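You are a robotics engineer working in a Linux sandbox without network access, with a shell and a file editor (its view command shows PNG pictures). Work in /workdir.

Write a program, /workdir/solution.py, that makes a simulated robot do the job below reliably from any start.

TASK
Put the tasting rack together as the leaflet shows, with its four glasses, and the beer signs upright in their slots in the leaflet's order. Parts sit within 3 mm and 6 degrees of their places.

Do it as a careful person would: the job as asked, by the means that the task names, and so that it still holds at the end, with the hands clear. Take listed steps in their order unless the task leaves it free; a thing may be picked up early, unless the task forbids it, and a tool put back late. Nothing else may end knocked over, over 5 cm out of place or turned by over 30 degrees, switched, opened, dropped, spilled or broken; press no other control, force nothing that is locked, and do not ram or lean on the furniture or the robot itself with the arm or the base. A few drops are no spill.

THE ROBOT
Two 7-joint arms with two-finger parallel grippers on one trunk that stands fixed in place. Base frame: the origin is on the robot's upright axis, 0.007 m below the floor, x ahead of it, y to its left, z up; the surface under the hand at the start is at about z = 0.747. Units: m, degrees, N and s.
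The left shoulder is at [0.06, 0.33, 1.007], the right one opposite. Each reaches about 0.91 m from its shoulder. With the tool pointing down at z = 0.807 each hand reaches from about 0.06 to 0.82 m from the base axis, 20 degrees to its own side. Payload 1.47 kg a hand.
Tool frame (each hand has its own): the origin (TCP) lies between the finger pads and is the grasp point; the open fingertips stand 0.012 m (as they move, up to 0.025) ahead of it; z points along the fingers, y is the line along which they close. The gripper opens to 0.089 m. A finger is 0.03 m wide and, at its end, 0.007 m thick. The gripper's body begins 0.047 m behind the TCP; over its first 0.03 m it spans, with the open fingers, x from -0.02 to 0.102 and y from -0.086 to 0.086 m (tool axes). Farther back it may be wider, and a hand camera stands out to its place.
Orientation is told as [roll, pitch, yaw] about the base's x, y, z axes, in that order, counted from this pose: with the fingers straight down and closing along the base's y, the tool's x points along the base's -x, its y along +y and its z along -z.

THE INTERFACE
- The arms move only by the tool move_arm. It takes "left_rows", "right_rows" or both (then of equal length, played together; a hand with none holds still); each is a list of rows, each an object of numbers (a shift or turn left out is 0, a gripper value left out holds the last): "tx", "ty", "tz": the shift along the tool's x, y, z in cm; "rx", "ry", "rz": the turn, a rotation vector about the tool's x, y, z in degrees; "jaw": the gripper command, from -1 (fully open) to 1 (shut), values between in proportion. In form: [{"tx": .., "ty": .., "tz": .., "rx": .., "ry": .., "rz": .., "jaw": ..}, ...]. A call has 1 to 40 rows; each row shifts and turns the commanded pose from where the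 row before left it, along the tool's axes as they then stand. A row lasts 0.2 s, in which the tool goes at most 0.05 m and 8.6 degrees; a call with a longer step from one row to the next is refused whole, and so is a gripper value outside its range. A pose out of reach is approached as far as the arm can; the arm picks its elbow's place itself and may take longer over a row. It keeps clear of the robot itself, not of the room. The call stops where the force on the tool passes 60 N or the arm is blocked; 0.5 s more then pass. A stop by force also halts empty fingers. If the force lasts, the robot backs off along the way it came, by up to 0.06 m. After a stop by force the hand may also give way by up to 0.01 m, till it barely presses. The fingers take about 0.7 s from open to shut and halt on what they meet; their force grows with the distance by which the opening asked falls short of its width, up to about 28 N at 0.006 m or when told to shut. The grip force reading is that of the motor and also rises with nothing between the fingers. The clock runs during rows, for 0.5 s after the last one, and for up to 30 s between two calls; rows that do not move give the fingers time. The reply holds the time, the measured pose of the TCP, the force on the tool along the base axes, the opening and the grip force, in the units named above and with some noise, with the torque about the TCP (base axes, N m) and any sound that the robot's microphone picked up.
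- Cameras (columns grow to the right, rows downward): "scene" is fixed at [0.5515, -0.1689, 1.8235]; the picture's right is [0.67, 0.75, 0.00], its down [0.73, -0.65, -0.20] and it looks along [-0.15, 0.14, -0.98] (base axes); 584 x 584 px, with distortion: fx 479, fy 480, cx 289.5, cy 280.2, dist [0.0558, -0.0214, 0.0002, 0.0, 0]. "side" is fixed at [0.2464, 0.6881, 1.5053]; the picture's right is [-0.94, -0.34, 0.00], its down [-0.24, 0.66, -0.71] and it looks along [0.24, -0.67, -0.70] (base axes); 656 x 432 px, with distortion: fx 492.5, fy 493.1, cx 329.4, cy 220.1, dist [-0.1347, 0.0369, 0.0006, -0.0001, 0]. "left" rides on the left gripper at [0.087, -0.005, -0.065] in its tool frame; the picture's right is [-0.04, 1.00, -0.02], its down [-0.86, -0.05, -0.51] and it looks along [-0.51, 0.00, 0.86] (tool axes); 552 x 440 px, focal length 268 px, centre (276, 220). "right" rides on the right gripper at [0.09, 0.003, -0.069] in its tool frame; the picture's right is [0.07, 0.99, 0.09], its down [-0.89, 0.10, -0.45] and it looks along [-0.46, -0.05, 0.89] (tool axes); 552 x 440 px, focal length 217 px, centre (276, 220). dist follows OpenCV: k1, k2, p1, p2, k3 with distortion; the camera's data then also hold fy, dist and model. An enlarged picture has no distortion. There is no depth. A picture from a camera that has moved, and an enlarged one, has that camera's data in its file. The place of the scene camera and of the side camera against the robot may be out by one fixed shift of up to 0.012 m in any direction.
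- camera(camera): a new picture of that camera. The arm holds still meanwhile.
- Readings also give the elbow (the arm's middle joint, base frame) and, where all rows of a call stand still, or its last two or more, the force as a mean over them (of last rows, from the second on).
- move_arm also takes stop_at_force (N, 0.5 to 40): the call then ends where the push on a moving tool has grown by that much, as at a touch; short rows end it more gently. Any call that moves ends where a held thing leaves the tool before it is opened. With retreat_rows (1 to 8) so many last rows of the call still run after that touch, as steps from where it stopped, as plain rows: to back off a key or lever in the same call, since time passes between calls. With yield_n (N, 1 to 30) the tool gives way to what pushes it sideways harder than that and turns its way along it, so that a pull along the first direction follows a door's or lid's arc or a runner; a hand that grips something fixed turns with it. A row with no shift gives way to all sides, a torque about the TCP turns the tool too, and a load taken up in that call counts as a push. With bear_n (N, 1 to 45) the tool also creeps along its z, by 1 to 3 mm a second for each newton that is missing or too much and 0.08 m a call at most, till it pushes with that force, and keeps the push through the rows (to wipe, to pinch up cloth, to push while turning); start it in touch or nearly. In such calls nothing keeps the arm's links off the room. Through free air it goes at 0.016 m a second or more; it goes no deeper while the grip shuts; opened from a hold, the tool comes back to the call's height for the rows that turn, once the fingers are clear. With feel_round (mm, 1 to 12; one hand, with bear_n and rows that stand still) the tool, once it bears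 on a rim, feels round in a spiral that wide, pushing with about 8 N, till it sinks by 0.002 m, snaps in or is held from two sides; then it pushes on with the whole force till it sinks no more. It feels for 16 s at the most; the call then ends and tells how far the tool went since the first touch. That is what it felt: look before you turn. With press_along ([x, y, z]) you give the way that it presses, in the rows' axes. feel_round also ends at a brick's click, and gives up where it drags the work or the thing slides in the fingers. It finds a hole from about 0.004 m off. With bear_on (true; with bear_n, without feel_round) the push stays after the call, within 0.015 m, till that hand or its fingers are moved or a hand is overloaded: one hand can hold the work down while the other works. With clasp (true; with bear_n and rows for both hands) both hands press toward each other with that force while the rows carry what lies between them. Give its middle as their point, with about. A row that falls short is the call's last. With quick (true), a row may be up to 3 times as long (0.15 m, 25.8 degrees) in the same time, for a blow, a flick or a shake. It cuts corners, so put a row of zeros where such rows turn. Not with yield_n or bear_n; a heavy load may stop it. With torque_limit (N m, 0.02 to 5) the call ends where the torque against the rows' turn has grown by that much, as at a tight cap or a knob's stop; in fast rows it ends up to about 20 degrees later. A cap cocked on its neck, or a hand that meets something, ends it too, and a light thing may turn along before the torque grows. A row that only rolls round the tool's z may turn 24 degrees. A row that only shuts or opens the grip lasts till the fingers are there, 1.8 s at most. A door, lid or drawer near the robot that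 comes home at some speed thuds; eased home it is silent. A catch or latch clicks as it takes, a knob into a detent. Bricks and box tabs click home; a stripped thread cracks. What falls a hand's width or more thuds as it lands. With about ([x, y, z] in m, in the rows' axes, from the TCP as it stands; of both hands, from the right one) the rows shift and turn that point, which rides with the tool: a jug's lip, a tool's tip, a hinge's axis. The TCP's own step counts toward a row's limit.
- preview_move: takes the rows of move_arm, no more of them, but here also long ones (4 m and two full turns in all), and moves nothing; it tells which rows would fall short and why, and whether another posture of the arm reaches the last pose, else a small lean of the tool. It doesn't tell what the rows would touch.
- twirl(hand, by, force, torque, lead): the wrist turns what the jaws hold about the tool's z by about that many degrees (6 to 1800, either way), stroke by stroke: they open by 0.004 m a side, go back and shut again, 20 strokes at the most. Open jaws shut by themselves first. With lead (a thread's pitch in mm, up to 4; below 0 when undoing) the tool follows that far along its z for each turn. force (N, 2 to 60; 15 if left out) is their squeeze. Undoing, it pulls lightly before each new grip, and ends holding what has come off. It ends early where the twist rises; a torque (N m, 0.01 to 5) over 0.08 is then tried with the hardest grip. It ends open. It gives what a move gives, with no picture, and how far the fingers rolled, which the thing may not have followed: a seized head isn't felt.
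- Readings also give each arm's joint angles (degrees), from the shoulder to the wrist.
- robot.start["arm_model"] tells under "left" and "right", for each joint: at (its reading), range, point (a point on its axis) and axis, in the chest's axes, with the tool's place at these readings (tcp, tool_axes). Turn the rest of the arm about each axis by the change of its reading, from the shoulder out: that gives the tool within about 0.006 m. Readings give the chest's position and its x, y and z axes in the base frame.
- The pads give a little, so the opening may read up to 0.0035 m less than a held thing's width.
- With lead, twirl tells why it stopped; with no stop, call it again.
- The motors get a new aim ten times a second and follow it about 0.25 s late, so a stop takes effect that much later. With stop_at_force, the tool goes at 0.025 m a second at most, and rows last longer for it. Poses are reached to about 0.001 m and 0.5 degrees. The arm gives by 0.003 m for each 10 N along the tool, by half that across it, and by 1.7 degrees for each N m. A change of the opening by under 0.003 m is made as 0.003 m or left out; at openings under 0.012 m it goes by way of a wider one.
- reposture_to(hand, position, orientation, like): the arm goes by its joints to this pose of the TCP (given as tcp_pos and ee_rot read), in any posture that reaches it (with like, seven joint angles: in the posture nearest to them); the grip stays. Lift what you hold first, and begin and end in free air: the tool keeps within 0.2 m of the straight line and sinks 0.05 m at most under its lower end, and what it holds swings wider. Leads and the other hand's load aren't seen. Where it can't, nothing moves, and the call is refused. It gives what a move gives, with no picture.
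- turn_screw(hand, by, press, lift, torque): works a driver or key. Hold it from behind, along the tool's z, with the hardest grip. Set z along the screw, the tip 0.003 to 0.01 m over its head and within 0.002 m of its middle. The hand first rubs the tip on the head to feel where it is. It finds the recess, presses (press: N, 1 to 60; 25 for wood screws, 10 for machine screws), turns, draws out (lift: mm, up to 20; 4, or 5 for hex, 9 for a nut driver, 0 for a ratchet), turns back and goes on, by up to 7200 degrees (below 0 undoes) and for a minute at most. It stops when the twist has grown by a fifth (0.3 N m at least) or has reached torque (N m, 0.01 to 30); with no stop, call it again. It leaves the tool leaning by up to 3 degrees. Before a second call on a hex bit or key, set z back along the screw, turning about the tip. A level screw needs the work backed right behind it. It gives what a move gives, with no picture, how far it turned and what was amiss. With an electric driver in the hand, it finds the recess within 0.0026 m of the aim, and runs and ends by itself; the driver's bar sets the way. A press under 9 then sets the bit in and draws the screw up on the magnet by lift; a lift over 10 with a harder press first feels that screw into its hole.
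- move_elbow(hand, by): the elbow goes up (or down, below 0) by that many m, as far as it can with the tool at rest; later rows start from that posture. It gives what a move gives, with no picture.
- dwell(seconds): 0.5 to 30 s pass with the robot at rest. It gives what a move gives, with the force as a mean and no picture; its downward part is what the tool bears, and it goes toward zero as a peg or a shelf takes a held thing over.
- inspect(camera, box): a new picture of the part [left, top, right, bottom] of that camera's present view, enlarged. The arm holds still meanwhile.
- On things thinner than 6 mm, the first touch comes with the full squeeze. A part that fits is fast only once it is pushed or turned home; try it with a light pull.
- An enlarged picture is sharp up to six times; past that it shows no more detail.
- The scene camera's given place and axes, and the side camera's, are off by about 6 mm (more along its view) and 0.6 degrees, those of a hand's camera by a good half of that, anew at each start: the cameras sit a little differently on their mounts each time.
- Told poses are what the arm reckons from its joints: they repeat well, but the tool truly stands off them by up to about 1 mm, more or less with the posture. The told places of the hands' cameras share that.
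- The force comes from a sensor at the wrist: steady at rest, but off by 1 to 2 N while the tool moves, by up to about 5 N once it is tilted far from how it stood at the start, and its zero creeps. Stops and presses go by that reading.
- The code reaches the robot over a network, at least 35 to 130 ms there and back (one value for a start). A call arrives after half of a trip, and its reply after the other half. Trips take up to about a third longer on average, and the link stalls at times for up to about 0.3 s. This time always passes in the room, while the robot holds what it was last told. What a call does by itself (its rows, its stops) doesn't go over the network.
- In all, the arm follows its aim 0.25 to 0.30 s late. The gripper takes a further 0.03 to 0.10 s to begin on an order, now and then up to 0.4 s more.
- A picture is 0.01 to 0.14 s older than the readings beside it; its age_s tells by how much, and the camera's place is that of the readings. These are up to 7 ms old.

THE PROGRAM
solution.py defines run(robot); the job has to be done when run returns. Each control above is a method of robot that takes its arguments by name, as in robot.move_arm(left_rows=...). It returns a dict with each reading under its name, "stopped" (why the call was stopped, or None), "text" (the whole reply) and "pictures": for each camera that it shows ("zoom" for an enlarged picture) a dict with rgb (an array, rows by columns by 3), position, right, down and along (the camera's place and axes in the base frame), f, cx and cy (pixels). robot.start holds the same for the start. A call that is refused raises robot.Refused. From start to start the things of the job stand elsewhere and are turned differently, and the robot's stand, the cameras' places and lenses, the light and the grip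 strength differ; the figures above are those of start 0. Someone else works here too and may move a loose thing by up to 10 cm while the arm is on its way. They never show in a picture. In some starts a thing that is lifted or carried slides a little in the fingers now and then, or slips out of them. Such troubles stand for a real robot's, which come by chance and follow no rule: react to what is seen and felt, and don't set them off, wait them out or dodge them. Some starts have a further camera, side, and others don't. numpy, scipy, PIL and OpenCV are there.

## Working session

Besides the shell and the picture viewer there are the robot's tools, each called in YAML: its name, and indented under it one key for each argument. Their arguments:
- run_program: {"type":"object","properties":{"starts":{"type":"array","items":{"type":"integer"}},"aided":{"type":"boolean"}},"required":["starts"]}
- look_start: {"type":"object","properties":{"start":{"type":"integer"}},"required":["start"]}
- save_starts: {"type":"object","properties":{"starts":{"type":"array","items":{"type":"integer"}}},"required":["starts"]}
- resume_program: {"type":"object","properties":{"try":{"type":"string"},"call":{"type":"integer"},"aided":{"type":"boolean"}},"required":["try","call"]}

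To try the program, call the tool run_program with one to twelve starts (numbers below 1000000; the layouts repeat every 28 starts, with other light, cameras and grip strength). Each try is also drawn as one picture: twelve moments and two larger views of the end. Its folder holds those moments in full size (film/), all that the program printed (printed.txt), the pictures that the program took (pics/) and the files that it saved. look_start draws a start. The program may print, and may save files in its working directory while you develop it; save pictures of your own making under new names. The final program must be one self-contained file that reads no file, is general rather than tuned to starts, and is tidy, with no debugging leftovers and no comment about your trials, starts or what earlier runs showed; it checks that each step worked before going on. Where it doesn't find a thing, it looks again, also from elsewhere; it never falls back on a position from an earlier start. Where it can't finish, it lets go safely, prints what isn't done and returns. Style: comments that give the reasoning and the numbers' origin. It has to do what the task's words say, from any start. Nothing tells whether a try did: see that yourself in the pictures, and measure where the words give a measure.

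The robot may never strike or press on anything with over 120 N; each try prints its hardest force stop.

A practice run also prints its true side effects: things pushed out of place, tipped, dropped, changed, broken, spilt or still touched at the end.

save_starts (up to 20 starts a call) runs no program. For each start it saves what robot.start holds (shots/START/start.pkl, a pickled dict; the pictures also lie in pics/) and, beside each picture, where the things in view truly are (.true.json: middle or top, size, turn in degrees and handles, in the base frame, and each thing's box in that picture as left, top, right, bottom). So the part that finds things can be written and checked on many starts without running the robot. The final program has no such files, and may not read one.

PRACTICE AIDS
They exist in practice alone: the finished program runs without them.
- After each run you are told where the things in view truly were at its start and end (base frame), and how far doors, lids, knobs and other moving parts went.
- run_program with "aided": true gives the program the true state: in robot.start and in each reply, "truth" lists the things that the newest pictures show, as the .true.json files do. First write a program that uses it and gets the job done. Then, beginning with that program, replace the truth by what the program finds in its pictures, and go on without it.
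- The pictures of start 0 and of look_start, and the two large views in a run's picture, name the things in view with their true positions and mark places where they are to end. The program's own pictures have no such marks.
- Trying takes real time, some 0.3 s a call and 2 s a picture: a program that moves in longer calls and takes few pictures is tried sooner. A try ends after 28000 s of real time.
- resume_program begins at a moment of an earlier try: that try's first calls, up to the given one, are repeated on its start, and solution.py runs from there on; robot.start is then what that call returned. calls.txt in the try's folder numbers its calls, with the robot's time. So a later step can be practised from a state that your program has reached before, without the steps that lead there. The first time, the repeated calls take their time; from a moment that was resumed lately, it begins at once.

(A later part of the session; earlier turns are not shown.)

```bash
cd /workdir && cat src/e_*.py
```

```text
# ---------------------------------------------------------------------------
# Finding things whose place is not known yet
# ---------------------------------------------------------------------------

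TABLE_ABOUT = 0.742                                    # as told, to within about 1 cm
CELL = 0.004
# The table is mapped over all that the arms can reach, and a little more.
GROUND = np.stack(np.meshgrid(np.arange(0.05, 1.2, CELL), np.arange(-0.9, 0.95, CELL), indexing="ij"), -1)


def at_height(places, z):
    return np.concatenate([places, np.full((*places.shape[:-1], 1), z)], -1)


def from_above(view, z):
    """A picture laid onto the level z: log colours relative to the table's, and where it is valid."""
    points = at_height(GROUND, z)
    pixels = view.project(points)
    seen = view.shows(pixels)
    coarse = hidden(points[::2, ::2].reshape(-1, 3), view.T[:3, 3], view.screens)
    coarse = cv2.dilate(coarse.reshape(points[::2, ::2].shape[:2]).astype(np.uint8), np.ones((3, 3)))
    seen &= cv2.resize(coarse, seen.shape[::-1], interpolation=cv2.INTER_NEAREST) == 0
    return np.log(view.colours(pixels) + 5) - table_colour(view), seen


def table_colour(view):
    """The table's log colour: most of the space in front of the robot is bare table."""
    places = np.stack(np.meshgrid(np.linspace(0.28, 0.72, 30), np.linspace(-0.45, 0.55, 60)), -1).reshape(-1, 2)
    points = at_height(places, TABLE_ABOUT)
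    pixels = view.project(points)
    pixels = pixels[view.shows(pixels) & ~hidden(points, view.T[:3, 3], view.screens)]
    if len(pixels) < 20:
        return np.median(np.log(view.smooth + 5), (0, 1))
    colours = np.log(view.colours(pixels) + 5)
    warmth = colours[:, 0] - colours[:, 2]
    return np.median(colours[warmth <= np.percentile(warmth, 15) + 0.3], 0)   # without wood and paper


def wood_map(views, z, table):
    """1 where the pictures show wood at the level z, -1 where they don't, 0 where none sees it."""
    total, count = 0.0, 0
    for view in views:
        colour, seen = from_above(view, z)
        # Wood is redder than the table, or much brighter where a lamp glares on it.
        red = colour[..., 0] - colour[..., 1]
        glare = colour.mean(-1)
        total += np.clip(np.maximum((red - 0.25) / 0.08, (glare - 0.6) / 0.2), -1, 1) * seen
        count += seen
    on_table = box_distance(at_height(GROUND, z), table) < -0.01     # the floor is reddish too
    return np.where(on_table, total / np.maximum(count, 1), -1).astype(np.float32)


def stamp(body):
    """A flat thing from above: above 0 on it, below 0 round it and in its holes."""
    reach = np.arange(-72, 73) * CELL / body.size.mm
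    grid = np.stack(np.meshgrid(reach, reach, indexing="ij"), -1)
    inside = np.any([(np.abs(grid - centre[:2]) < half[:2]).all(-1) for centre, half in body.shape.solids], 0)
    around = cv2.dilate(inside.astype(np.uint8), np.ones((9, 9))) > 0
    for centre, radius, *_ in body.shape.rings:
        inside &= norm(grid - centre[:2]) > radius
    around &= ~inside
    return (inside / inside.sum() - around / around.sum()).astype(np.float32) / 2


def distinct(guesses, count, apart, turned=np.inf):
    """The best few of the (score, frame) guesses that are not the same guess."""
    kept = []
    for score, T in sorted(guesses, key=lambda guess: -guess[0]):
        steps = [six_of(inverse(other) @ T) for _, other in kept]
        if all(norm(step[:3]) > apart or norm(step[3:]) > turned for step in steps):
            kept.append((score, T))
            if len(kept) == count:
                break
    return kept


def stamp_guesses(wood, body, z, period):
    """The level frames at which a flat thing's stamp fits the wood best."""
    pattern, guesses = stamp(body), []
    for degrees in range(0, period, 3):
        turned = cv2.warpAffine(pattern, cv2.getRotationMatrix2D((72, 72), degrees, 1), pattern.shape)
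        score = cv2.filter2D(wood, -1, turned, borderType=cv2.BORDER_CONSTANT)
        best = np.unravel_index(score.argmax(), score.shape)
        guesses.append((score[best], flat([*GROUND[best], z], degrees * DEG)))
    return distinct(guesses, 5, 0.04, 15 * DEG)


def shaded(views, bodies):
    """The pictures, with what these bodies cover counted as unseen."""
    copies = [copy.copy(view) for view in views]
    for view in copies:
        view.screens = view.screens + [(T, half + 0.004) for body in bodies for T, half in body.solids()]
    return copies


def leaflet_guess(views, table_z):
    """The frame and the size at which the sheet covers bright paper and ends with it."""
    half, high = SHEET[0] / 2, SHEET[1]
    across, up = np.linspace(-half + 12, half - 12, 12), np.linspace(14, high - 50, 6)
    paper = [(x, y) for x in across for y in (14, 160, 243)] + [(x, y) for x in across[[0, -1]] for y in up]
    other = [(x, y) for x in across for y in (-14, high + 14)] + [(x, y) for x in (-half - 14, half + 14) for y in up]
    other += [(x, 67) for x in (-70, -45, -20, 5, 75, 105, 135, 165)] + [(-170, 201)]   # the dark drawings
    spots = np.array(paper + other, float)
    expected = np.r_[np.full(len(paper), 0.5 / len(paper)), np.full(len(other), -0.5 / len(other))]
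    # Paper is far brighter than the table even in blue, unlike wood and the walls.
    maps = [np.clip(((np.log(view.smooth + 5) - table_colour(view))[..., 2] - 0.3) / 0.15, -1, 1) for view in views]

    def rate(crowd):
        x, y, yaw, mm = crowd.T[..., None]
        right, back = spots[:, 0] * mm, spots[:, 1] * mm * np.cos(SHEET_LEAN)
        points = np.stack([x + right * np.cos(yaw) - back * np.sin(yaw), y + right * np.sin(yaw) + back * np.cos(yaw),
                           table_z + 0.005 + back * np.tan(SHEET_LEAN)], -1)
        score = 0.0
        for view, bright in zip(views, maps):
            pixels = np.rint(view.project(points)).astype(int)
            shown = view.shows(pixels)
            column, row = (pixels * shown[..., None]).transpose(2, 0, 1)
            score += (bright[row, column] * (shown & view.clear()[row, column])) @ expected
        return score

    # It faces the robot (yaw -90 degrees), give or take 50.
    rng = np.random.default_rng(0)
    crowd = rng.uniform([0.4, -0.6, -140 * DEG, 0.8 * MM], [1.0, 0.6, -40 * DEG, 1.15 * MM], (15000, 4))
    scatter = np.array([0.03, 0.03, 6 * DEG, 0.06 * MM])
    for _ in range(12):
        best = crowd[np.argsort(-rate(crowd))[:50]]
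        crowd = np.r_[best, np.repeat(best, 20, 0) + rng.normal(size=(1000, 4)) * scatter]
        scatter *= 0.8
    x, y, yaw, mm = np.median(best, 0)
    return flat([x, y, table_z + 0.005], yaw) @ turn(X * SHEET_LEAN), mm


def table_box(views, z):
    """A tall box over the table's top. The room's walls may begin right at its edges."""
    votes = 0
    for view in views:
        colour, seen = from_above(view, z)
        plain = (np.abs(colour[..., 0] - colour[..., 2]) < 0.2) & (colour.mean(-1) > -0.6)
        votes += seen * np.where(plain, 2, -1)          # a shadow in one picture does not end the table
    # The rectangle is taken that holds the most table and the least else; what no picture shows counts a little against.
    worth, results = np.sign(votes).ravel() - 0.03, []
    for yaw in np.arange(-25, 25, 0.5) * DEG:
        cells = np.rint(GROUND.reshape(-1, 2) @ turn(Z * yaw)[:2, :2] / CELL).astype(int).T
        limits = np.array([(0.35, 0.65), (-0.3, 0.3)]) / CELL
        for axis in (0, 1, 0, 1):
            within = (cells[1 - axis] > limits[1 - axis, 0]) & (cells[1 - axis] < limits[1 - axis, 1])
            total = np.cumsum(np.bincount(cells[axis] - cells[axis].min(), worth * within))
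            last = (total - np.minimum.accumulate(total)).argmax()
            first = total[:last + 1].argmin()
            limits[axis] = np.array([first, last]) + cells[axis].min() + 0.5
        results.append((total[last] - total[first], span(flat(Z * z, yaw), *limits * CELL, (-2, 2))))
    return best_of(results)[1]


def scan(view, body, shifts):
    """How well the picture's edges match the body after each of these small shifts.

    Returns the summed match and the share of the outline that is in sight.
    """
    bare = copy.copy(view)
    bare.screens, bare.extent, bare.centre = [], view.extent + 400, view.centre + 200
    points, _, normals, *_ = outline(bare, body, piece=7)
    if len(points) < 8:
        return np.zeros(len(shifts)), np.zeros(len(shifts))
    some = slice(None, None, len(points) // 64 + 1)
    heading = np.rint(np.arctan2(normals[some, 1], normals[some, 0]) / np.pi * 12).astype(int) % 12
    pixels = np.rint(view.project(apply(body.T, points[some]) + shifts[:, None])).astype(int)
    shown = view.shows(pixels)
    column, row = (pixels * shown[..., None]).transpose(2, 0, 1)
    shown &= view.clear()[row, column]
    return (view.edge_field()[heading, row, column] * shown).mean(1), shown.mean(1)


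def scan_guesses(views, body, poses, middle, radius, free, count, slack=3):
    """The best frames for a body that rests in one of `poses`, within `radius` of `middle`.

    The outline changes with the place, so the ground is scanned in tiles of 6 cm. The pictures
    may disagree by `slack` steps of 2.5 mm. `free` tells at which places the body could be.
    """
    step, side = 0.0025, 24
    tiles = int(np.ceil(2 * radius / (step * side)))
    line = (np.arange(tiles * side) - (tiles * side - 1) / 2) * step
    places = np.stack(np.meshgrid(line, line, indexing="ij"), -1) + middle[:2]
    probe, guesses = copy.copy(body), []
    for pose in poses:
        allowed = free(at_height(places, pose[2, 3]))
        match, sight = np.zeros((2, len(views), *allowed.shape), np.float32)
        for i, j in itertools.product(range(0, tiles * side, side), repeat=2):
            tile = np.s_[i:i + side, j:j + side]
            if allowed[tile].any():
                centre = places[tile].mean((0, 1))
                probe.T = frame([*centre, pose[2, 3]], pose[:3, :3])
                shifts = at_height(places[tile] - centre, 0.0).reshape(-1, 3)
                for k, view in enumerate(views):
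                    match[k][tile], sight[k][tile] = np.reshape(scan(view, probe, shifts), (2, side, side))
        match = sum(cv2.dilate(layer, np.ones((slack, slack))) + 0.2 * layer for layer in match) / 1.2
        score = match / (sight.sum(0) + 0.7) * allowed
        peaks = np.argwhere((score == cv2.dilate(score, np.ones((9, 9)))) & (score > 0))
        for i, j in sorted(peaks.tolist(), key=lambda peak: -score[tuple(peak)])[:3 * count]:
            guesses.append((score[i, j], frame([*places[i, j], pose[2, 3]], pose[:3, :3])))
    return distinct(guesses, count, 0.03, 30 * DEG)


def drawn_signs(view, leaflet):
    """The four signs' colours in the leaflet's drawing, from the handle on; None if it is not made out."""
    across, up = np.arange(*PANEL[0], 0.5), np.arange(*PANEL[1], 0.5)
    sheet = at_height(np.stack(np.meshgrid(across, up), -1), 0.0) * leaflet.size.mm
    panel = view.colours(view.project(apply(leaflet.T, sheet)))
    # The drawn wood has little blue. Opening by 4 mm takes away the frame lines and the lettering.
    wood = (panel[..., 2] < 0.55 * np.percentile(panel[..., 2], 80)).astype(np.uint8)
    blobs = cv2.connectedComponentsWithStats(cv2.morphologyEx(wood, cv2.MORPH_OPEN, np.ones((7, 7))))[2]
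    corner, extent = blobs[:, :2], blobs[:, 2:4]
    whole = (corner > 0) & (corner + extent < wood.shape[::-1]) & (np.abs(extent / 2 / DRAWING - 1) < 0.15)
    if whole.all(1).sum() != 1:
        return None
    left, bottom, width, height, _ = blobs[whole.all(1)][0]
    # The signs' middles, in shares of the drawing from its lower left corner; the handle is at the right.
    spots = np.rint(np.linspace((0.624, 0.285), (0.170, 0.485), 4) * (width, height) + (left, bottom)).astype(int)
    return np.array([np.median(panel[y - 6:y + 7, x - 9:x + 10], (0, 1)) for x, y in spots])


def top_colour(view, sign, bodies):
    """The colour of a sign's uppermost face, which the lamps light evenly; None if it is out of sight."""
    up = sign.T[2, :3]
    spots = np.array([(x, 0, z) for x in np.linspace(-0.8, 0.8, 9) for z in np.linspace(-0.8, 0.8, 5)])
    spots[:, np.abs(up).argmax()] = np.sign(up[np.abs(up).argmax()])
    box, half = sign.solids()[0]
    points = apply(box, spots * half)
    pixels = view.project(points)
    boxes = view.screens + [solid for body in bodies for solid in body.solids()]
    shown = view.shows(pixels) & ~hidden(points, view.T[:3, 3], boxes)
    return np.median(view.colours(pixels[shown]), 0) if shown.mean() > 0.5 else None


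def lettering_height(view, sign):
    """How far above a sign's middle its lettering lies (mm). It is centred on the part that shows in a slot."""
    box, half = sign.solids()[0]
    heights = np.linspace(-0.85, 0.85, 60)
    side = np.sign(apply(inverse(box), view.T[:3, 3])[1])
    spots = np.array([[(x, side, z) for x in np.linspace(-0.8, 0.8, 60)] for z in heights])
    face = view.colours(view.project(apply(box, spots * half))).sum(-1)
    # Along a row of letters the brightness changes quickly, under a shadow slowly.
    busy = (face - cv2.blur(face, (15, 1))).std(1)
    lettered = heights[busy > busy.min() + 0.45 * np.ptp(busy)]
    return (lettered.min() + lettered.max()) / 2 * SIGN[2] / 2


def tints(colours):
    """Red against green, green against blue and lightness, each relative to the set's."""
    red, green, blue = np.log(colours + 12).T
    features = np.c_[red - green, 0.7 * (green - blue), 0.25 * (red + green)]
    features -= features.mean(0)
    return features / np.linalg.norm(features)
```

```bash
cd /workdir && cat src/f_*.py src/g_*.py src/h_*.py
```

```text
# ---------------------------------------------------------------------------
# The arms
# ---------------------------------------------------------------------------

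ROW_SHIFT, ROW_TURN = 0.045, 8.0 * DEG                 # a little under a row's limits
ROW_KEYS = ("tx", "ty", "tz", "rx", "ry", "rz")


class Mishap(Exception):
    """A step did not work out; the job looks again and tries anew."""


def tool_pose(position, yaw, swing=(0, 0, 0)):
    """Fingers down, turned about the vertical, then tilted by a rotation vector."""
    return frame(position) @ turn(swing) @ turn(Z * yaw) @ FINGERS_DOWN


def straight(start, goal, step):
    """Poses from after `start` up to `goal`, at most `step` apart."""
    change = six_of(inverse(start) @ goal)
    count = int(max(norm(change[:3]) / step, norm(change[3:]) / ROW_TURN)) + 1
    return [start @ nudge(change * k / count) for k in range(1, count + 1)]


class Arm:
    def __init__(self, robot, side):
        start = robot.start
        self.robot, self.side, self.model = robot, side, start["arm_model"][side]
        self.chest = frame(start["chest position"], np.transpose(start["chest axes"]))
        self.shoulder = apply(self.chest, self.model["point"][0])
        self.outward = np.sign(self.shoulder[1])
        self.read(start)
        # Rows count from the commanded pose, which no reply tells, so it is kept here.
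        self.command = self.tool
        self.other = None
        self.load, self.in_hand = None, None            # the held body and its frame in the tool's

    def read(self, reply):
        def value(name):
            return np.array(reply[f"{self.side}_{name}"])

        rotation = Rotation.from_euler("xyz", value("ee_rot"), degrees=True).as_matrix()
        self.tool = frame(value("tcp_pos"), rotation) @ FINGERS_DOWN
        self.width, self.force, self.joints = float(value("width")), value("ft_force"), value("joint angles")
        self.posture = Posture(self.shoulder, self.tool, value("elbow"))

    def boxes(self):
        return hand_boxes(self.tool, self.width) + self.posture.boxes()

    def bearing(self, position):
        return np.arctan2(*(position - self.shoulder)[1::-1])

    def coordinates(self, tool):
        """Position, turn against the arm's bearing (counted from the last joint's stop) and tilt."""
        spin = Posture(self.shoulder, tool).spin
        if abs(wrap(spin)) < 20 * DEG:                  # only the joint's reading tells which stop is near
            spin = np.pi + self.outward * self.joints[6] * DEG
        pivot = np.cross(-Z, tool[:3, 2])
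        swing = unit(pivot) * np.arctan2(norm(pivot), -tool[2, 2])
        against = yaw_of(turn(-swing) @ tool @ FINGERS_DOWN) - self.bearing(tool[:3, 3])
        return np.r_[tool[:3, 3], spin + wrap(against - spin), swing]

    def sweep(self, start, goal):
        """Poses along the line to `goal`, turning the way round that does not pass the last joint's stop."""
        first, last = self.coordinates(start), self.coordinates(goal)

        def pose(share):
            c = first + share * (last - first)
            return tool_pose(c[:3], c[3] + self.bearing(c[:3]), c[4:])

        shares = np.linspace(0, 1, 9)
        steps = np.array([six_of(inverse(pose(a)) @ pose(b)) for a, b in zip(shares, shares[1:])])
        rows = np.r_[0, np.cumsum(np.maximum(norm(steps[:, :3]) / ROW_SHIFT, norm(steps[:, 3:]) / ROW_TURN) + 1e-9)]
        # Two shorter rows at each end ease the motion in and out.
        count = int(rows[-1] / 0.95) + 3
        pace = np.minimum(np.minimum(np.arange(1, count + 1), np.arange(count, 0, -1)), 3)
        return [pose(share) for share in np.interp(np.cumsum(pace) / pace.sum(), rows / rows[-1], shares)]

    def follow(self, poses, width=None, **options):
        """Move through the poses, one a row. Returns why the arm stopped short, or None."""
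        for first in range(0, len(poses), 40):
            rows = []
            for pose in poses[first:first + 40]:
                step = six_of(inverse(self.command) @ pose) * np.repeat([100, 1 / DEG], 3)
                rows.append(dict(zip(ROW_KEYS, step.tolist())))
                if width is not None:
                    rows[-1]["jaw"] = float(np.clip(1 - 2 * width / OPEN, -1, 1))
                self.command = pose
            before = self.tool
            try:
                reply = self.robot.move_arm(**{f"{self.side}_rows": rows}, **options)
            except self.robot.Refused as refusal:
                self.command = self.tool
                return str(refusal)
            self.update(reply)
            miss = six_of(inverse(self.command) @ self.tool)
            if reply["stopped"] or norm(miss[:3]) > 0.008:
                self.command = self.tool                # the robot now aims at where it is
                return reply["stopped"] or "it ended elsewhere"
            # The kept pose drifts with the way gone, while a reading is always good to about 0.5 mm.
            trust = min(0.3 + norm(self.tool[:3, 3] - before[:3, 3]) / 0.3, 1)
            self.command = self.command @ nudge(miss * np.repeat([trust, 0.3], 3))
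        return None

    def update(self, reply):
        for arm in (self, self.other):
            arm.read(reply)
            if arm.load:
                arm.load.T = arm.tool @ arm.in_hand
                if arm.width < 0.0012:                  # the thinnest part, less what the pads give
                    arm.load = None

    def chain(self, joints):
        """The tool's pose at these joint angles, and how each joint moves it."""
        T, axes = self.chest, []
        for point, axis, angle in zip(self.model["point"], self.model["axis"], (joints - self.model["at"]) * DEG):
            axes.append((apply(T, point), T[:3, :3] @ axis))
            T = T @ frame(point) @ turn(np.multiply(axis, angle)) @ inverse(frame(point))
        T = T @ frame(self.model["tcp"], np.transpose(self.model["tool_axes"]))
        return T, np.array([np.r_[np.cross(axis, T[:3, 3] - point), axis] for point, axis in axes]).T

    def solve(self, joints, tool, fixed, rounds):
        """Joint angles that come nearer to a tool pose, by damped least squares with one joint left alone."""
        for _ in range(rounds):
            T, slopes = self.chain(joints)
            slopes[:, fixed] = 0
            miss = np.r_[tool[:3, 3] - T[:3, 3], six_of(tool @ inverse(T))[3:]]
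            step = np.linalg.solve(slopes.T @ slopes + 0.05 ** 2 * np.eye(7), slopes.T @ miss) / DEG
            joints = joints + step / max(np.abs(step).max() / 20, 1)
        return joints

    def untwisting(self):
        """Postures, 30 degrees apart, that lead to the third joint's zero while the tool stays about where it is.

        Rows let that joint drift. Then the elbow swings out toward the wall, or the first joint meets its stop.
        """
        if abs(self.joints[2]) < 15:
            return []
        goal = np.array([self.bearing(self.tool[:3, 3]) / DEG, 0, 0, 90, 0, 90, self.joints[6]])
        goal = self.solve(goal, self.tool, 2, 40)
        if abs(goal[4] - self.joints[4]) > 60:          # the wrist would flip over
            return []
        count = int(np.abs(goal - self.joints).max() / 30) + 1
        postures = [self.solve(joints, self.tool, 0, 2) for joints in np.linspace(self.joints, goal, count + 1)[1:]]
        return [np.r_[joints[:6], np.clip(joints[6], -158, 158)] for joints in postures]   # short of its stops

    def reposture(self, joints):
        tool = self.chain(joints)[0]
        angles = Rotation.from_matrix((tool @ FINGERS_DOWN)[:3, :3]).as_euler("xyz", degrees=True)
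        self.update(self.robot.reposture_to(hand=self.side, position=tool[:3, 3].tolist(),
                                            orientation=angles.tolist(), like=joints.tolist()))
        self.command = self.tool


class Rig:
    """Both arms, and the cameras that every start has."""

    CAMERAS = ("left", "right", "scene")

    def __init__(self, robot):
        self.robot = robot
        self.arms = {side: Arm(robot, side) for side in ("left", "right")}
        self.arms["left"].other, self.arms["right"].other = self.arms["right"], self.arms["left"]
        self.mounts = {camera: Error() for camera in self.CAMERAS}
        self.first = {camera: View(robot.start["pictures"][camera], self.mounts[camera], screens=self.screens(camera))
                      for camera in self.CAMERAS}
        self.brackets = {side: inverse(arm.tool) @ self.first[side].told for side, arm in self.arms.items()}

    def screens(self, camera):
        return [box for side, arm in self.arms.items()
                for box in (finger_boxes(arm.tool, arm.width) + palm_boxes(arm.tool) if side == camera else arm.boxes())]

    def sight(self, camera, tool=None):
        """A camera's geometry without a new picture: as it stands, or with its open hand at `tool`."""
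        view = copy.copy(self.first[camera])
        view.wobble = Error()
        view.screens = self.screens(camera) if tool is None else finger_boxes(tool, OPEN) + palm_boxes(tool)
        if camera in self.arms:
            view.told = (self.arms[camera].tool if tool is None else tool) @ self.brackets[camera]
        return view

    def picture(self, camera):
        picture = self.robot.camera(camera=camera)["pictures"][camera]
        return View(picture, self.mounts[camera], screens=self.screens(camera))

    def close_up(self, camera, points, margin=0.02):
        """A picture enlarged round these points, by the six times at most up to which it is sharp."""
        sight = self.sight(camera)
        pixels = sight.project(points[:, None] + margin * np.r_[np.eye(3), -np.eye(3)]).reshape(-1, 2)
        pixels = np.clip(pixels[pixels[:, 0] > -1e4], 0, sight.extent)
        if not len(pixels):
            return self.picture(camera)
        half = np.clip((np.ptp(pixels, axis=0) / sight.extent).max(), 1 / 6, 1) * sight.extent / 2
        middle = np.clip((pixels.min(0) + pixels.max(0)) / 2, half, sight.extent - half)
        box = np.rint(np.r_[middle - half, middle + half]).astype(int).tolist()
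        picture = self.robot.inspect(camera=camera, box=box)["pictures"]["zoom"]
        return View(picture, self.mounts[camera], screens=sight.screens)


def in_sight(view, points, boxes=()):
    """The share of the points that a camera has a free view of."""
    return (view.shows(view.project(points), 8) & ~hidden(points, view.T[:3, 3], [*view.screens, *boxes])).mean()


# ---------------------------------------------------------------------------
# Moving about without touching anything
# ---------------------------------------------------------------------------

# Where a hand may stand to look at a spot: how far short of it, and how high over the table.
LOW_STANDS = ((0.0, 0.22), (0.1, 0.2), (0.2, 0.19), (0.27, 0.22), (0.35, 0.27), (0.45, 0.33), (0.55, 0.33))
HIGH_STANDS = ((-0.03, 0.3), (0.04, 0.3), (0.11, 0.3), (0.2, 0.3), (0.3, 0.3))


class Mover:
    """Plans free motion among the things that are known so far."""

    ARM_GAP = 0.03

    def __init__(self, robot):
        self.rig = Rig(robot)
        self.arms = list(self.rig.arms.values())
        self.known = []
        self.table, self.table_z = None, TABLE_ABOUT

    def others(self, *bodies):
        return [body for body in self.known if body not in bodies]

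    def obstacles(self, *without):
        return [box for body in self.others(*without) for box in body.bulk()]

    def strain(self, arm, tool):
        """How awkward a pose is: out where a wall may be, near a joint's limit, or on the other arm's side."""
        posture = Posture(arm.shoulder, tool)
        if not posture.possible():
            return np.inf
        local = apply(inverse(self.table[0]), posture.centres[2:])
        beyond = np.maximum(local[:, 0] - self.table[1][0], np.abs(local[:, 1]) - self.table[1][1])
        return (max((beyond + posture.radii[2:]).max() + 0.03, 0) / 0.02
                + max(posture.reach - 0.6, 0) / 0.04 + max(0.3 - posture.reach, 0) / 0.08
                + max(50 * DEG - posture.from_stop, 0) / (15 * DEG) + max(35 * DEG - posture.bend, 0) / (20 * DEG)
                + max(-arm.outward * tool[1, 3], 0) / 0.2)

    def route(self, arm, goal):
        """Up, across and down to `goal`, just high enough to clear everything; None if no height does."""
        start = arm.command
        bulk = skin(hand_boxes(np.eye(4), arm.width) + (arm.load.bulk(arm.in_hand) if arm.load else []))
        boxes = self.obstacles(arm.load)
        # A loose glass may have been moved since it was seen, so its surroundings are avoided where reach allows.
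        around = [span(frame(body.T[:3, 3]), (-0.13, 0.13), (-0.13, 0.13), (0, GLASS[2] * body.size.mm))
                  for body in self.others(arm.load) if body.name == "glass" and not body.seat]
        for avoided, rise in itertools.product((boxes + around, boxes), np.arange(0, 0.3, 0.02)):
            height = min(start[2, 3], goal[2, 3]) + rise
            up, over = (shift(z=max(height - T[2, 3], 0)) @ T for T in (start, goal))
            if any(Posture(arm.shoulder, T).reach > Posture.STRETCHED for T in (up, over)):
                continue
            across = arm.sweep(up, over)
            # The margin covers half the distance between two rows.
            if all(clearance(apply(pose, bulk), avoided) > 0.023 for pose in [up] + across[::-1]):
                return ((arm.sweep(start, up) if up[2, 3] > start[2, 3] + MM else []) + across
                        + (arm.sweep(over, goal) if over[2, 3] > goal[2, 3] + MM else [goal]))
        return None

    def passes(self, arm, poses, postures):
        """Whether the arm, at each of these poses, keeps off each of the other arm's postures."""
        own = [Posture(arm.shoulder, pose) for pose in poses]
        return all(a.gap(b) > self.ARM_GAP for a in own for b in postures)

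    def go(self, arm, poses, width=None):
        stop = arm.follow(poses, width)
        if stop:
            raise Mishap(f"the {arm.side} arm stopped: {stop}")

    def untwist(self, arm):
        """Bring an empty arm's elbow up. The hand strays by about 1 cm for each step of that."""
        postures = [] if arm.load else arm.untwisting()
        if postures and clearance(skin(hand_boxes(arm.tool, arm.width)), self.obstacles()) > 0.011 * len(postures):
            with contextlib.suppress(arm.robot.Refused):
                for joints in postures:
                    arm.reposture(joints)

    def travel(self, arm, goal, width=None):
        """Bring a hand to `goal`; the other one makes way first if it has to."""
        self.untwist(arm)
        path = self.route(arm, goal)
        if path is None:
            raise Mishap(f"no free way for the {arm.side} hand")
        if not self.passes(arm, path[::-2], [arm.other.posture]):
            self.watch(arm.other, goal[None, :3, 3], path, need=0.0)
        self.go(arm, path, width)

    def watch(self, arm, points, busy, need=8.0, stands=LOW_STANDS, across=0.0, inertia=0.2):
        """Put an idle hand where it sees the points and is clear of the other hand's poses `busy`.

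        `need` weighs the view against the arm's strain; `inertia` is what any move has to gain.
        """
        self.untwist(arm)
        other, target = arm.other, points.mean(0)
        postures = [other.posture] + [Posture(other.shoulder, pose) for pose in busy[::-2]]
        screens = hand_boxes(busy[-1], other.width) + postures[1].boxes()
        screens += [box for body in self.others(other.load) for box in body.solids()]
        options = [arm.command]
        for x, y, spin in itertools.product((0.3, 0.42, 0.55), (0.25, 0.35, 0.47), (90, 180, 270)):
            place = np.array([x, arm.outward * y, self.table_z + 0.28])
            options.append(tool_pose(place, arm.bearing(place) + spin * DEG))
        for degrees, (away, high) in itertools.product(range(0, 360, 15), stands):
            heading = np.array([np.cos(degrees * DEG), np.sin(degrees * DEG)])
            options.append(tool_pose([*(target[:2] - away * heading), self.table_z + high], degrees * DEG))

        def cost(tool):
            effort = self.strain(arm, tool)
            if effort == np.inf or tool[0, 3] < 0.27 or not self.passes(arm, [tool], postures):
                return np.inf
            sight = self.rig.sight(arm.side, tool)
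            turning = abs(Posture(arm.shoulder, tool).spin - arm.posture.spin)
            # The other hand's own camera looks along its pads, so a view across them adds the most.
            line = sight.T[:3, 3] - target
            view = 1 - in_sight(sight, points, screens) + norm(line) - across * abs(unit(line) @ busy[-1][:3, 1])
            return (effort + need * view
                    + norm(tool[:3, 3] - arm.command[:3, 3]) + 0.05 * turning + inertia * (tool is not arm.command))

        for tool in cheapest_first(options, cost):
            if tool is arm.command:
                return
            path = self.route(arm, tool)
            # Arms that stand close already may part, so only a further approach rules a way out.
            least = min(self.ARM_GAP, Posture(arm.shoulder, arm.command).gap(other.posture) - 0.01)
            if path and all(Posture(arm.shoulder, pose).gap(other.posture) > least for pose in path):
                self.go(arm, path, OPEN)
                return
        raise Mishap(f"no place for the {arm.side} hand to wait")


def clearance(points, boxes):
    """The least distance of the points from the boxes, as far as it is under 5 cm."""
    least, low, high = 0.05, points.min(0), points.max(0)
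    for T, half in boxes:
        extent = np.abs(T[:3, :3]) @ half + max(least, 0)
        if ((T[:3, 3] + extent > low) & (T[:3, 3] - extent < high)).all():
            least = min(least, box_distance(points, (T, half)).min())
    return least


def cheapest_first(options, cost):
    """The options whose cost is finite, in its order."""
    costs = [cost(option) for option in options]
    return [options[k] for k in np.argsort(costs) if costs[k] < np.inf]
```

```bash
cd /workdir && cat src/i_*.py src/k_*.py
```

```text
# ---------------------------------------------------------------------------
# The loose parts, and how a hand can hold them
# ---------------------------------------------------------------------------

class Seat:
    """A place for a part: a hole in the paddle or the block, which moves with it, or a spot on the table."""

    def __init__(self, T, holder=None):
        self.holder, self.local = holder, T
        if holder:                                      # kept in nominal mm, as the kit's size may not be final
            self.local = inverse(holder.T) @ T
            self.local[:3, 3] /= holder.size.mm

    @property
    def T(self):
        if self.holder:
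            return self.holder.at(*self.local[:3, 3]) @ frame(rotation=self.local[:3, :3])
        return self.local

    def turned(self, degrees):
        return Seat(self.T @ turn(Z * degrees * DEG), self.holder)


class Grasp:
    """A hold on a part, from where the fingertips end and how the hand is turned and then tilted.

    `room` is left beside each open finger. With `low`, the tips go down to what the part lies on.
    """

    def __init__(self, part, tips, degrees, tilt, width, cost, room=0.008, low=False):
        mm = part.size.mm
        self.width, self.cost, self.room, self.low = width * mm, cost, room, low
        self.T = (tool_pose(np.multiply(tips, mm), degrees * DEG) @ turn(Y * tilt * DEG)
                  @ shift(z=-fingertip(self.width)))
        self.kind = (degrees, tilt)


def tilt_cost(tilt):
    return abs(tilt) / 30 + (tilt / 30) ** 2


class Part(Body):
    DEPTH = 0.0                 # how far it sinks into its place (mm)
    TURNS = (0, 180)            # the turns at which it fits its place
    TILTS = (0, 12, -12, 24, -24, 36, -36)              # of the hand about its closing line, for reach
    RESTS = ()                  # how it can rest on a level surface: degrees about its x, its origin's height

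    def __init__(self, name, shape, size):
        super().__init__(name, shape, size)
        self.seat = None        # where it sits in the block or on the paddle, if it does

    def grasps(self):
        raise NotImplementedError

    def hovering(self, T):
        """A frame raised from its seat, so that the part waits 9 mm over its hole."""
        return shift(z=self.DEPTH * self.size.mm + 0.009) @ T

    def with_hole(self, seat):
        """The points to be seen while it is aimed: its corners, and the rim of the hole below them."""
        corners = self.corners(self.hovering(seat.T))
        return np.r_[corners, at_height(corners[:, :2], corners[:, 2].min() - 0.008)]

    def alike(self):
        """The frames that describe it as it lies."""
        return [self.T]

    def rolled(self, degrees):
        """Its frame if a flat part were turned in its own plane."""
        middle = frame(self.shape.solids[0][0] * self.size.mm)
        return self.T @ middle @ turn(Y * degrees * DEG) @ inverse(middle)

    def doubt(self):
        """How far off it may be from where it was last seen. In a slot it can do little but lean."""
        return spread(1, 1, 0.3, 3, 0.5, 2) if self.seat else spread(2, 2, 2, 3, 3, 3)

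    def headings(self, rest):
        """The turns about the vertical at which a resting part looks different."""
        return range(0, 180, 10)

    def resting(self, rest, position, degrees):
        return flat(position + Z * rest[1] * self.size.mm, degrees * DEG) @ turn(X * rest[0] * DEG)

    def sits_in(self, seat):
        """Within 2.5 mm and 4 degrees, a little better than the task asks."""
        off = inverse(seat.T) @ self.T
        twist = abs(wrap(yaw_of(off), np.pi)) * self.SEEN[5]
        return norm(off[:3, 3]) < 0.0025 and max(lean_of(off), twist) < 4 * DEG

    def fallen_grasps(self, z, width, deep, low):
        """Holds on a part that lies, with the fingers' corners `deep` below its middle.

        A hand that leans toward the part's top can stand it up by leaning the other way.
        """
        grasps = []
        for degrees, tilt, side in itertools.product((90, 270), (36, 45, 54, 72, 90, 108), (-1, 1)):
            # A finger is 30 mm wide, and its corners are rounded by 5 mm.
            corner = (10 * abs(np.cos(tilt * DEG)) + 5 - 5 * np.sin(tilt * DEG)) * MM / self.size.mm
            y = -side * np.sin(degrees * DEG) * (deep - corner)
            grasps.append(Grasp(self, (0, y, z), degrees, side * tilt, width, 4 + abs(tilt - 45) / 90, low=low))
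        return grasps


class Upright(Part):
    DEPTH = TENON[1]
    RESTS = ((0, TENON[1]), (90, UPRIGHT[1] / 2))

    def __init__(self, size):
        super().__init__("upright", upright_shape(), size)

    def alike(self):
        return [self.T, self.rolled(180)]

    def grasps(self):
        """By its faces, which squares it with the hand, or else by its edges."""
        wide, thick, _ = UPRIGHT
        holds = [(28, 0, thick, 0.0), (22, 90, wide, 0.5)]
        return [Grasp(self, (0, 0, z), degrees + turned, tilt, width, cost + tilt_cost(tilt))
                for z, degrees, width, cost in holds for turned in self.TURNS for tilt in self.TILTS
                ] + self.fallen_grasps(19, wide, thick / 2 - 1, True)


class Sign(Part):
    DEPTH = SIGN_DEPTH
    RESTS = ((0, SIGN_DEPTH), (90, SIGN[1] / 2))

    def __init__(self, size):
        super().__init__("sign", sign_shape(), size)

    def grasps(self):
        """By its faces, as deep as the rail beside the slots allows, or else by its edges."""
        wide, thick, _ = SIGN
        holds = [(z, 0, thick, z / 100) for z in (15, 19, 22)] + [(14, 90, wide, 0.8)]
        return [Grasp(self, (0, 0, z), degrees + turned, tilt, width, cost + tilt_cost(tilt))
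                for z, degrees, width, cost in holds for turned in self.TURNS for tilt in self.TILTS
                ] + self.fallen_grasps(14, wide, thick / 2 - 1, True)


class Rail(Part):
    DEPTH = TENON[1]
    RESTS = ((0, RAIL[2]),)

    def __init__(self, size):
        super().__init__("rail", rail_shape(), size)

    def doubt(self):
        return spread(3, 3, 2, 2, 0.7, 1)

    def grasps(self):
        """Across its width; or by the web between two holes, where the hand can lean out for reach."""
        across = [Grasp(self, (x, 0, z), degrees, 0, RAIL[1], abs(x) / 50 + (z + 10) / 5, room=0.005)
                  for x in range(-68, 69, 17) for z in (-10, -7.5) for degrees in (0, 180)]
        # The flat fingers touch a round hole with their edges, 15 mm from their middle.
        web = STATIONS[0] - STATIONS[1] - 2 * np.sqrt(HOLE_RADIUS ** 2 - (0.015 / self.size.mm) ** 2)
        return across + [Grasp(self, (x, 0, abs(tilt) / 6 - 11), degrees, tilt, web, 1 + abs(x) / 50 + tilt_cost(tilt), 0.01)
                         for x in (-68, 0, 68) for degrees in (90, 270) for tilt in (0, 10, -10, 18, -18, 26, -26)]


class Glass(Part):
    DEPTH = UPRIGHT[2] + RAIL[2]
    TURNS = range(0, 360, 30)
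    RESTS = ((0, 0.0), (85.8, GLASS[0]))                # a lying cone's axis rises toward the rim
    SEEN = np.array([1, 1, 1, 1, 1, 0])

    def __init__(self, size):
        super().__init__("glass", GlassShape(), size)

    def doubt(self):
        return spread(4, 4, 0.5, 0, 0, 0) if lean_of(self.T) < 0.5 * DEG else spread(4, 4, 2, 2, 4, 0)

    def headings(self, rest):
        return range(0, 360, 8) if rest[0] else (0,)

    def grasps(self):
        """Round the part that stays above the rail."""
        width = 2 * GLASS[1]
        return [Grasp(self, (0, 0, 68), degrees, tilt, width, tilt_cost(tilt), room=0.01)
                for degrees in self.TURNS for tilt in self.TILTS] + self.fallen_grasps(68, width, 14, False)


# ---------------------------------------------------------------------------
# Choosing the hand, the hold and any stop on the way
# ---------------------------------------------------------------------------

LET_GO = 0.004              # each finger opens this far to let go

Leg = collections.namedtuple("Leg", "cost arm grasp source seat")


class Planner:
    """Plans how one part is moved. `failures` counts the kinds of hold that have not worked for it."""

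    def __init__(self, job, part, failures):
        self.job, self.part, self.failures = job, part, failures
        self.grasps, self.boxes = part.grasps(), job.obstacles(part)
        self.strains, self.rooms = {}, {}

    def strain(self, arm, tool):
        """The hand comes from above, so it leans by 60 degrees at most and closes about level."""
        slant = abs(tool[2, 1])
        if tool[2, 2] > -0.5 or slant > 0.6:
            return np.inf
        key = (arm, *np.round(tool, 4).ravel())
        if key not in self.strains:
            self.strains[key] = 4 * slant + max(self.job.strain(arm, shift(z=rise) @ tool) for rise in (0.0, 0.07))
        return self.strains[key]

    def room(self, tool, grasp, opened):
        """The least distance of the hand from the table and from all but the part, as it opens."""
        key = (grasp.width, opened, *np.round(tool, 4).ravel())
        if key not in self.rooms:
            tool = shift(z=0.003 * grasp.low) @ tool    # there the tips are meant to touch
            points = skin(hand_boxes(tool, grasp.width + 2 * opened) + finger_boxes(tool, grasp.width))
            self.rooms[key] = min(clearance(points, self.boxes), points[:, 2].min() - self.job.table_z)
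        return self.rooms[key]

    def direct(self, source, seat):
        """The best leg that takes the part from the frame `source` to `seat`, or None."""
        options = []
        seats = [(turned, turned.T) for turned in map(seat.turned, self.part.TURNS)]
        for arm, grasp in itertools.product(self.job.arms, self.grasps):
            take = source @ grasp.T
            cost = (grasp.cost + self.strain(arm, take) + 2 * norm(take[:3, 3] - arm.shoulder)
                    + self.failures[arm, grasp.kind])
            if cost < np.inf:
                options += [Leg(cost + self.strain(arm, T @ grasp.T) + 0.1 * norm(T[:3, 0] - source[:3, 0]),
                                arm, grasp, source, turned) for turned, T in seats]
        best = None
        for leg in cheapest_first(options, lambda option: option.cost):
            if best and leg.cost > best.cost:
                break
            rooms = np.array([self.room(source @ leg.grasp.T, leg.grasp, leg.grasp.room),
                              self.room(leg.seat.T @ leg.grasp.T, leg.grasp, LET_GO)])
            cost = leg.cost + np.maximum(1 - rooms / 0.005, 0).sum()
            if rooms.min() > MM and (not best or cost < best.cost):
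                best = leg._replace(cost=cost)
        return best

    def empty_holes(self):
        """The holes in the paddle and the block in which the part can wait."""
        job, holes = self.job, []
        if self.part in job.uprights:
            holes = [(job.paddle, (x, RACK_Y, 90)) for x in (-MORTISE_X, MORTISE_X)] + [(job.block, at) for at in STOCK[:2]]
        elif self.part in job.signs:
            holes = [(job.paddle, (x, SLOT_Y, 0)) for x in STATIONS] + [(job.block, at) for at in STOCK[2:]]
        seats = [Seat(holder.at(x, y, 0, degrees), holder) for holder, (x, y, degrees) in holes]
        return [seat for seat in seats if all(norm(part.T[:3, 3] - seat.T[:3, 3]) > 0.003 for part in job.parts)]

    def bare_spots(self, rest):
        """Roomy spots on the table, in handy places, at which the part can rest in this way."""
        job = self.job
        points = at_height(GROUND, job.table_z)
        room = cv2.distanceTransform(job.bare_table(points).astype(np.uint8), cv2.DIST_L2, 3) * CELL
        seats = []
        for handy in ((0.5, -0.25), (0.5, 0.0), (0.5, 0.25)):
            spot = points.reshape(-1, 3)[(norm(GROUND - handy) - 6 * np.minimum(room, 0.08)).argmin()]
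            seats += [Seat(self.part.resting(rest, spot, degrees)) for degrees in range(0, 360 if rest[0] else 180, 45)]
        return [seat for seat in seats if clearance(skin(self.part.bulk(seat.T)), self.boxes) > 0.012]

    def outset(self, seat):
        legs = filter(None, (self.direct(source, seat) for source in self.part.alike()))
        return min(legs, key=lambda leg: leg.cost, default=None)

    def first_leg(self, seat):
        """The first leg of the best way to the seat: straight there, or else by way of ever less steady stops."""
        standing, *lying = self.part.RESTS
        stages = [self.empty_holes] + [lambda rest=rest: self.bare_spots(rest) for rest in (standing, *lying)]
        onward, best = [(0.0, seat)], self.outset(seat)
        for extra, stage in enumerate(stages, 1):
            if best and best.cost < 4 + 2 * extra:      # a stop could hardly be better
                break
            goals = sorted(onward, key=lambda goal: goal[0])[:5]
            for stop in stage():
                legs = [(self.direct(stop.T, goal), cost) for cost, goal in goals]
                remaining = extra + min((leg.cost + cost for leg, cost in legs if leg), default=np.inf)
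                if remaining < np.inf:
                    onward.append((remaining, stop))
                    leg = self.outset(stop)
                    if leg and (not best or leg.cost + remaining < best.cost):
                        best = leg._replace(cost=leg.cost + remaining)
        if best is None:
            raise Mishap(f"no hand can bring the {self.part.name} to its place")
        return best
```

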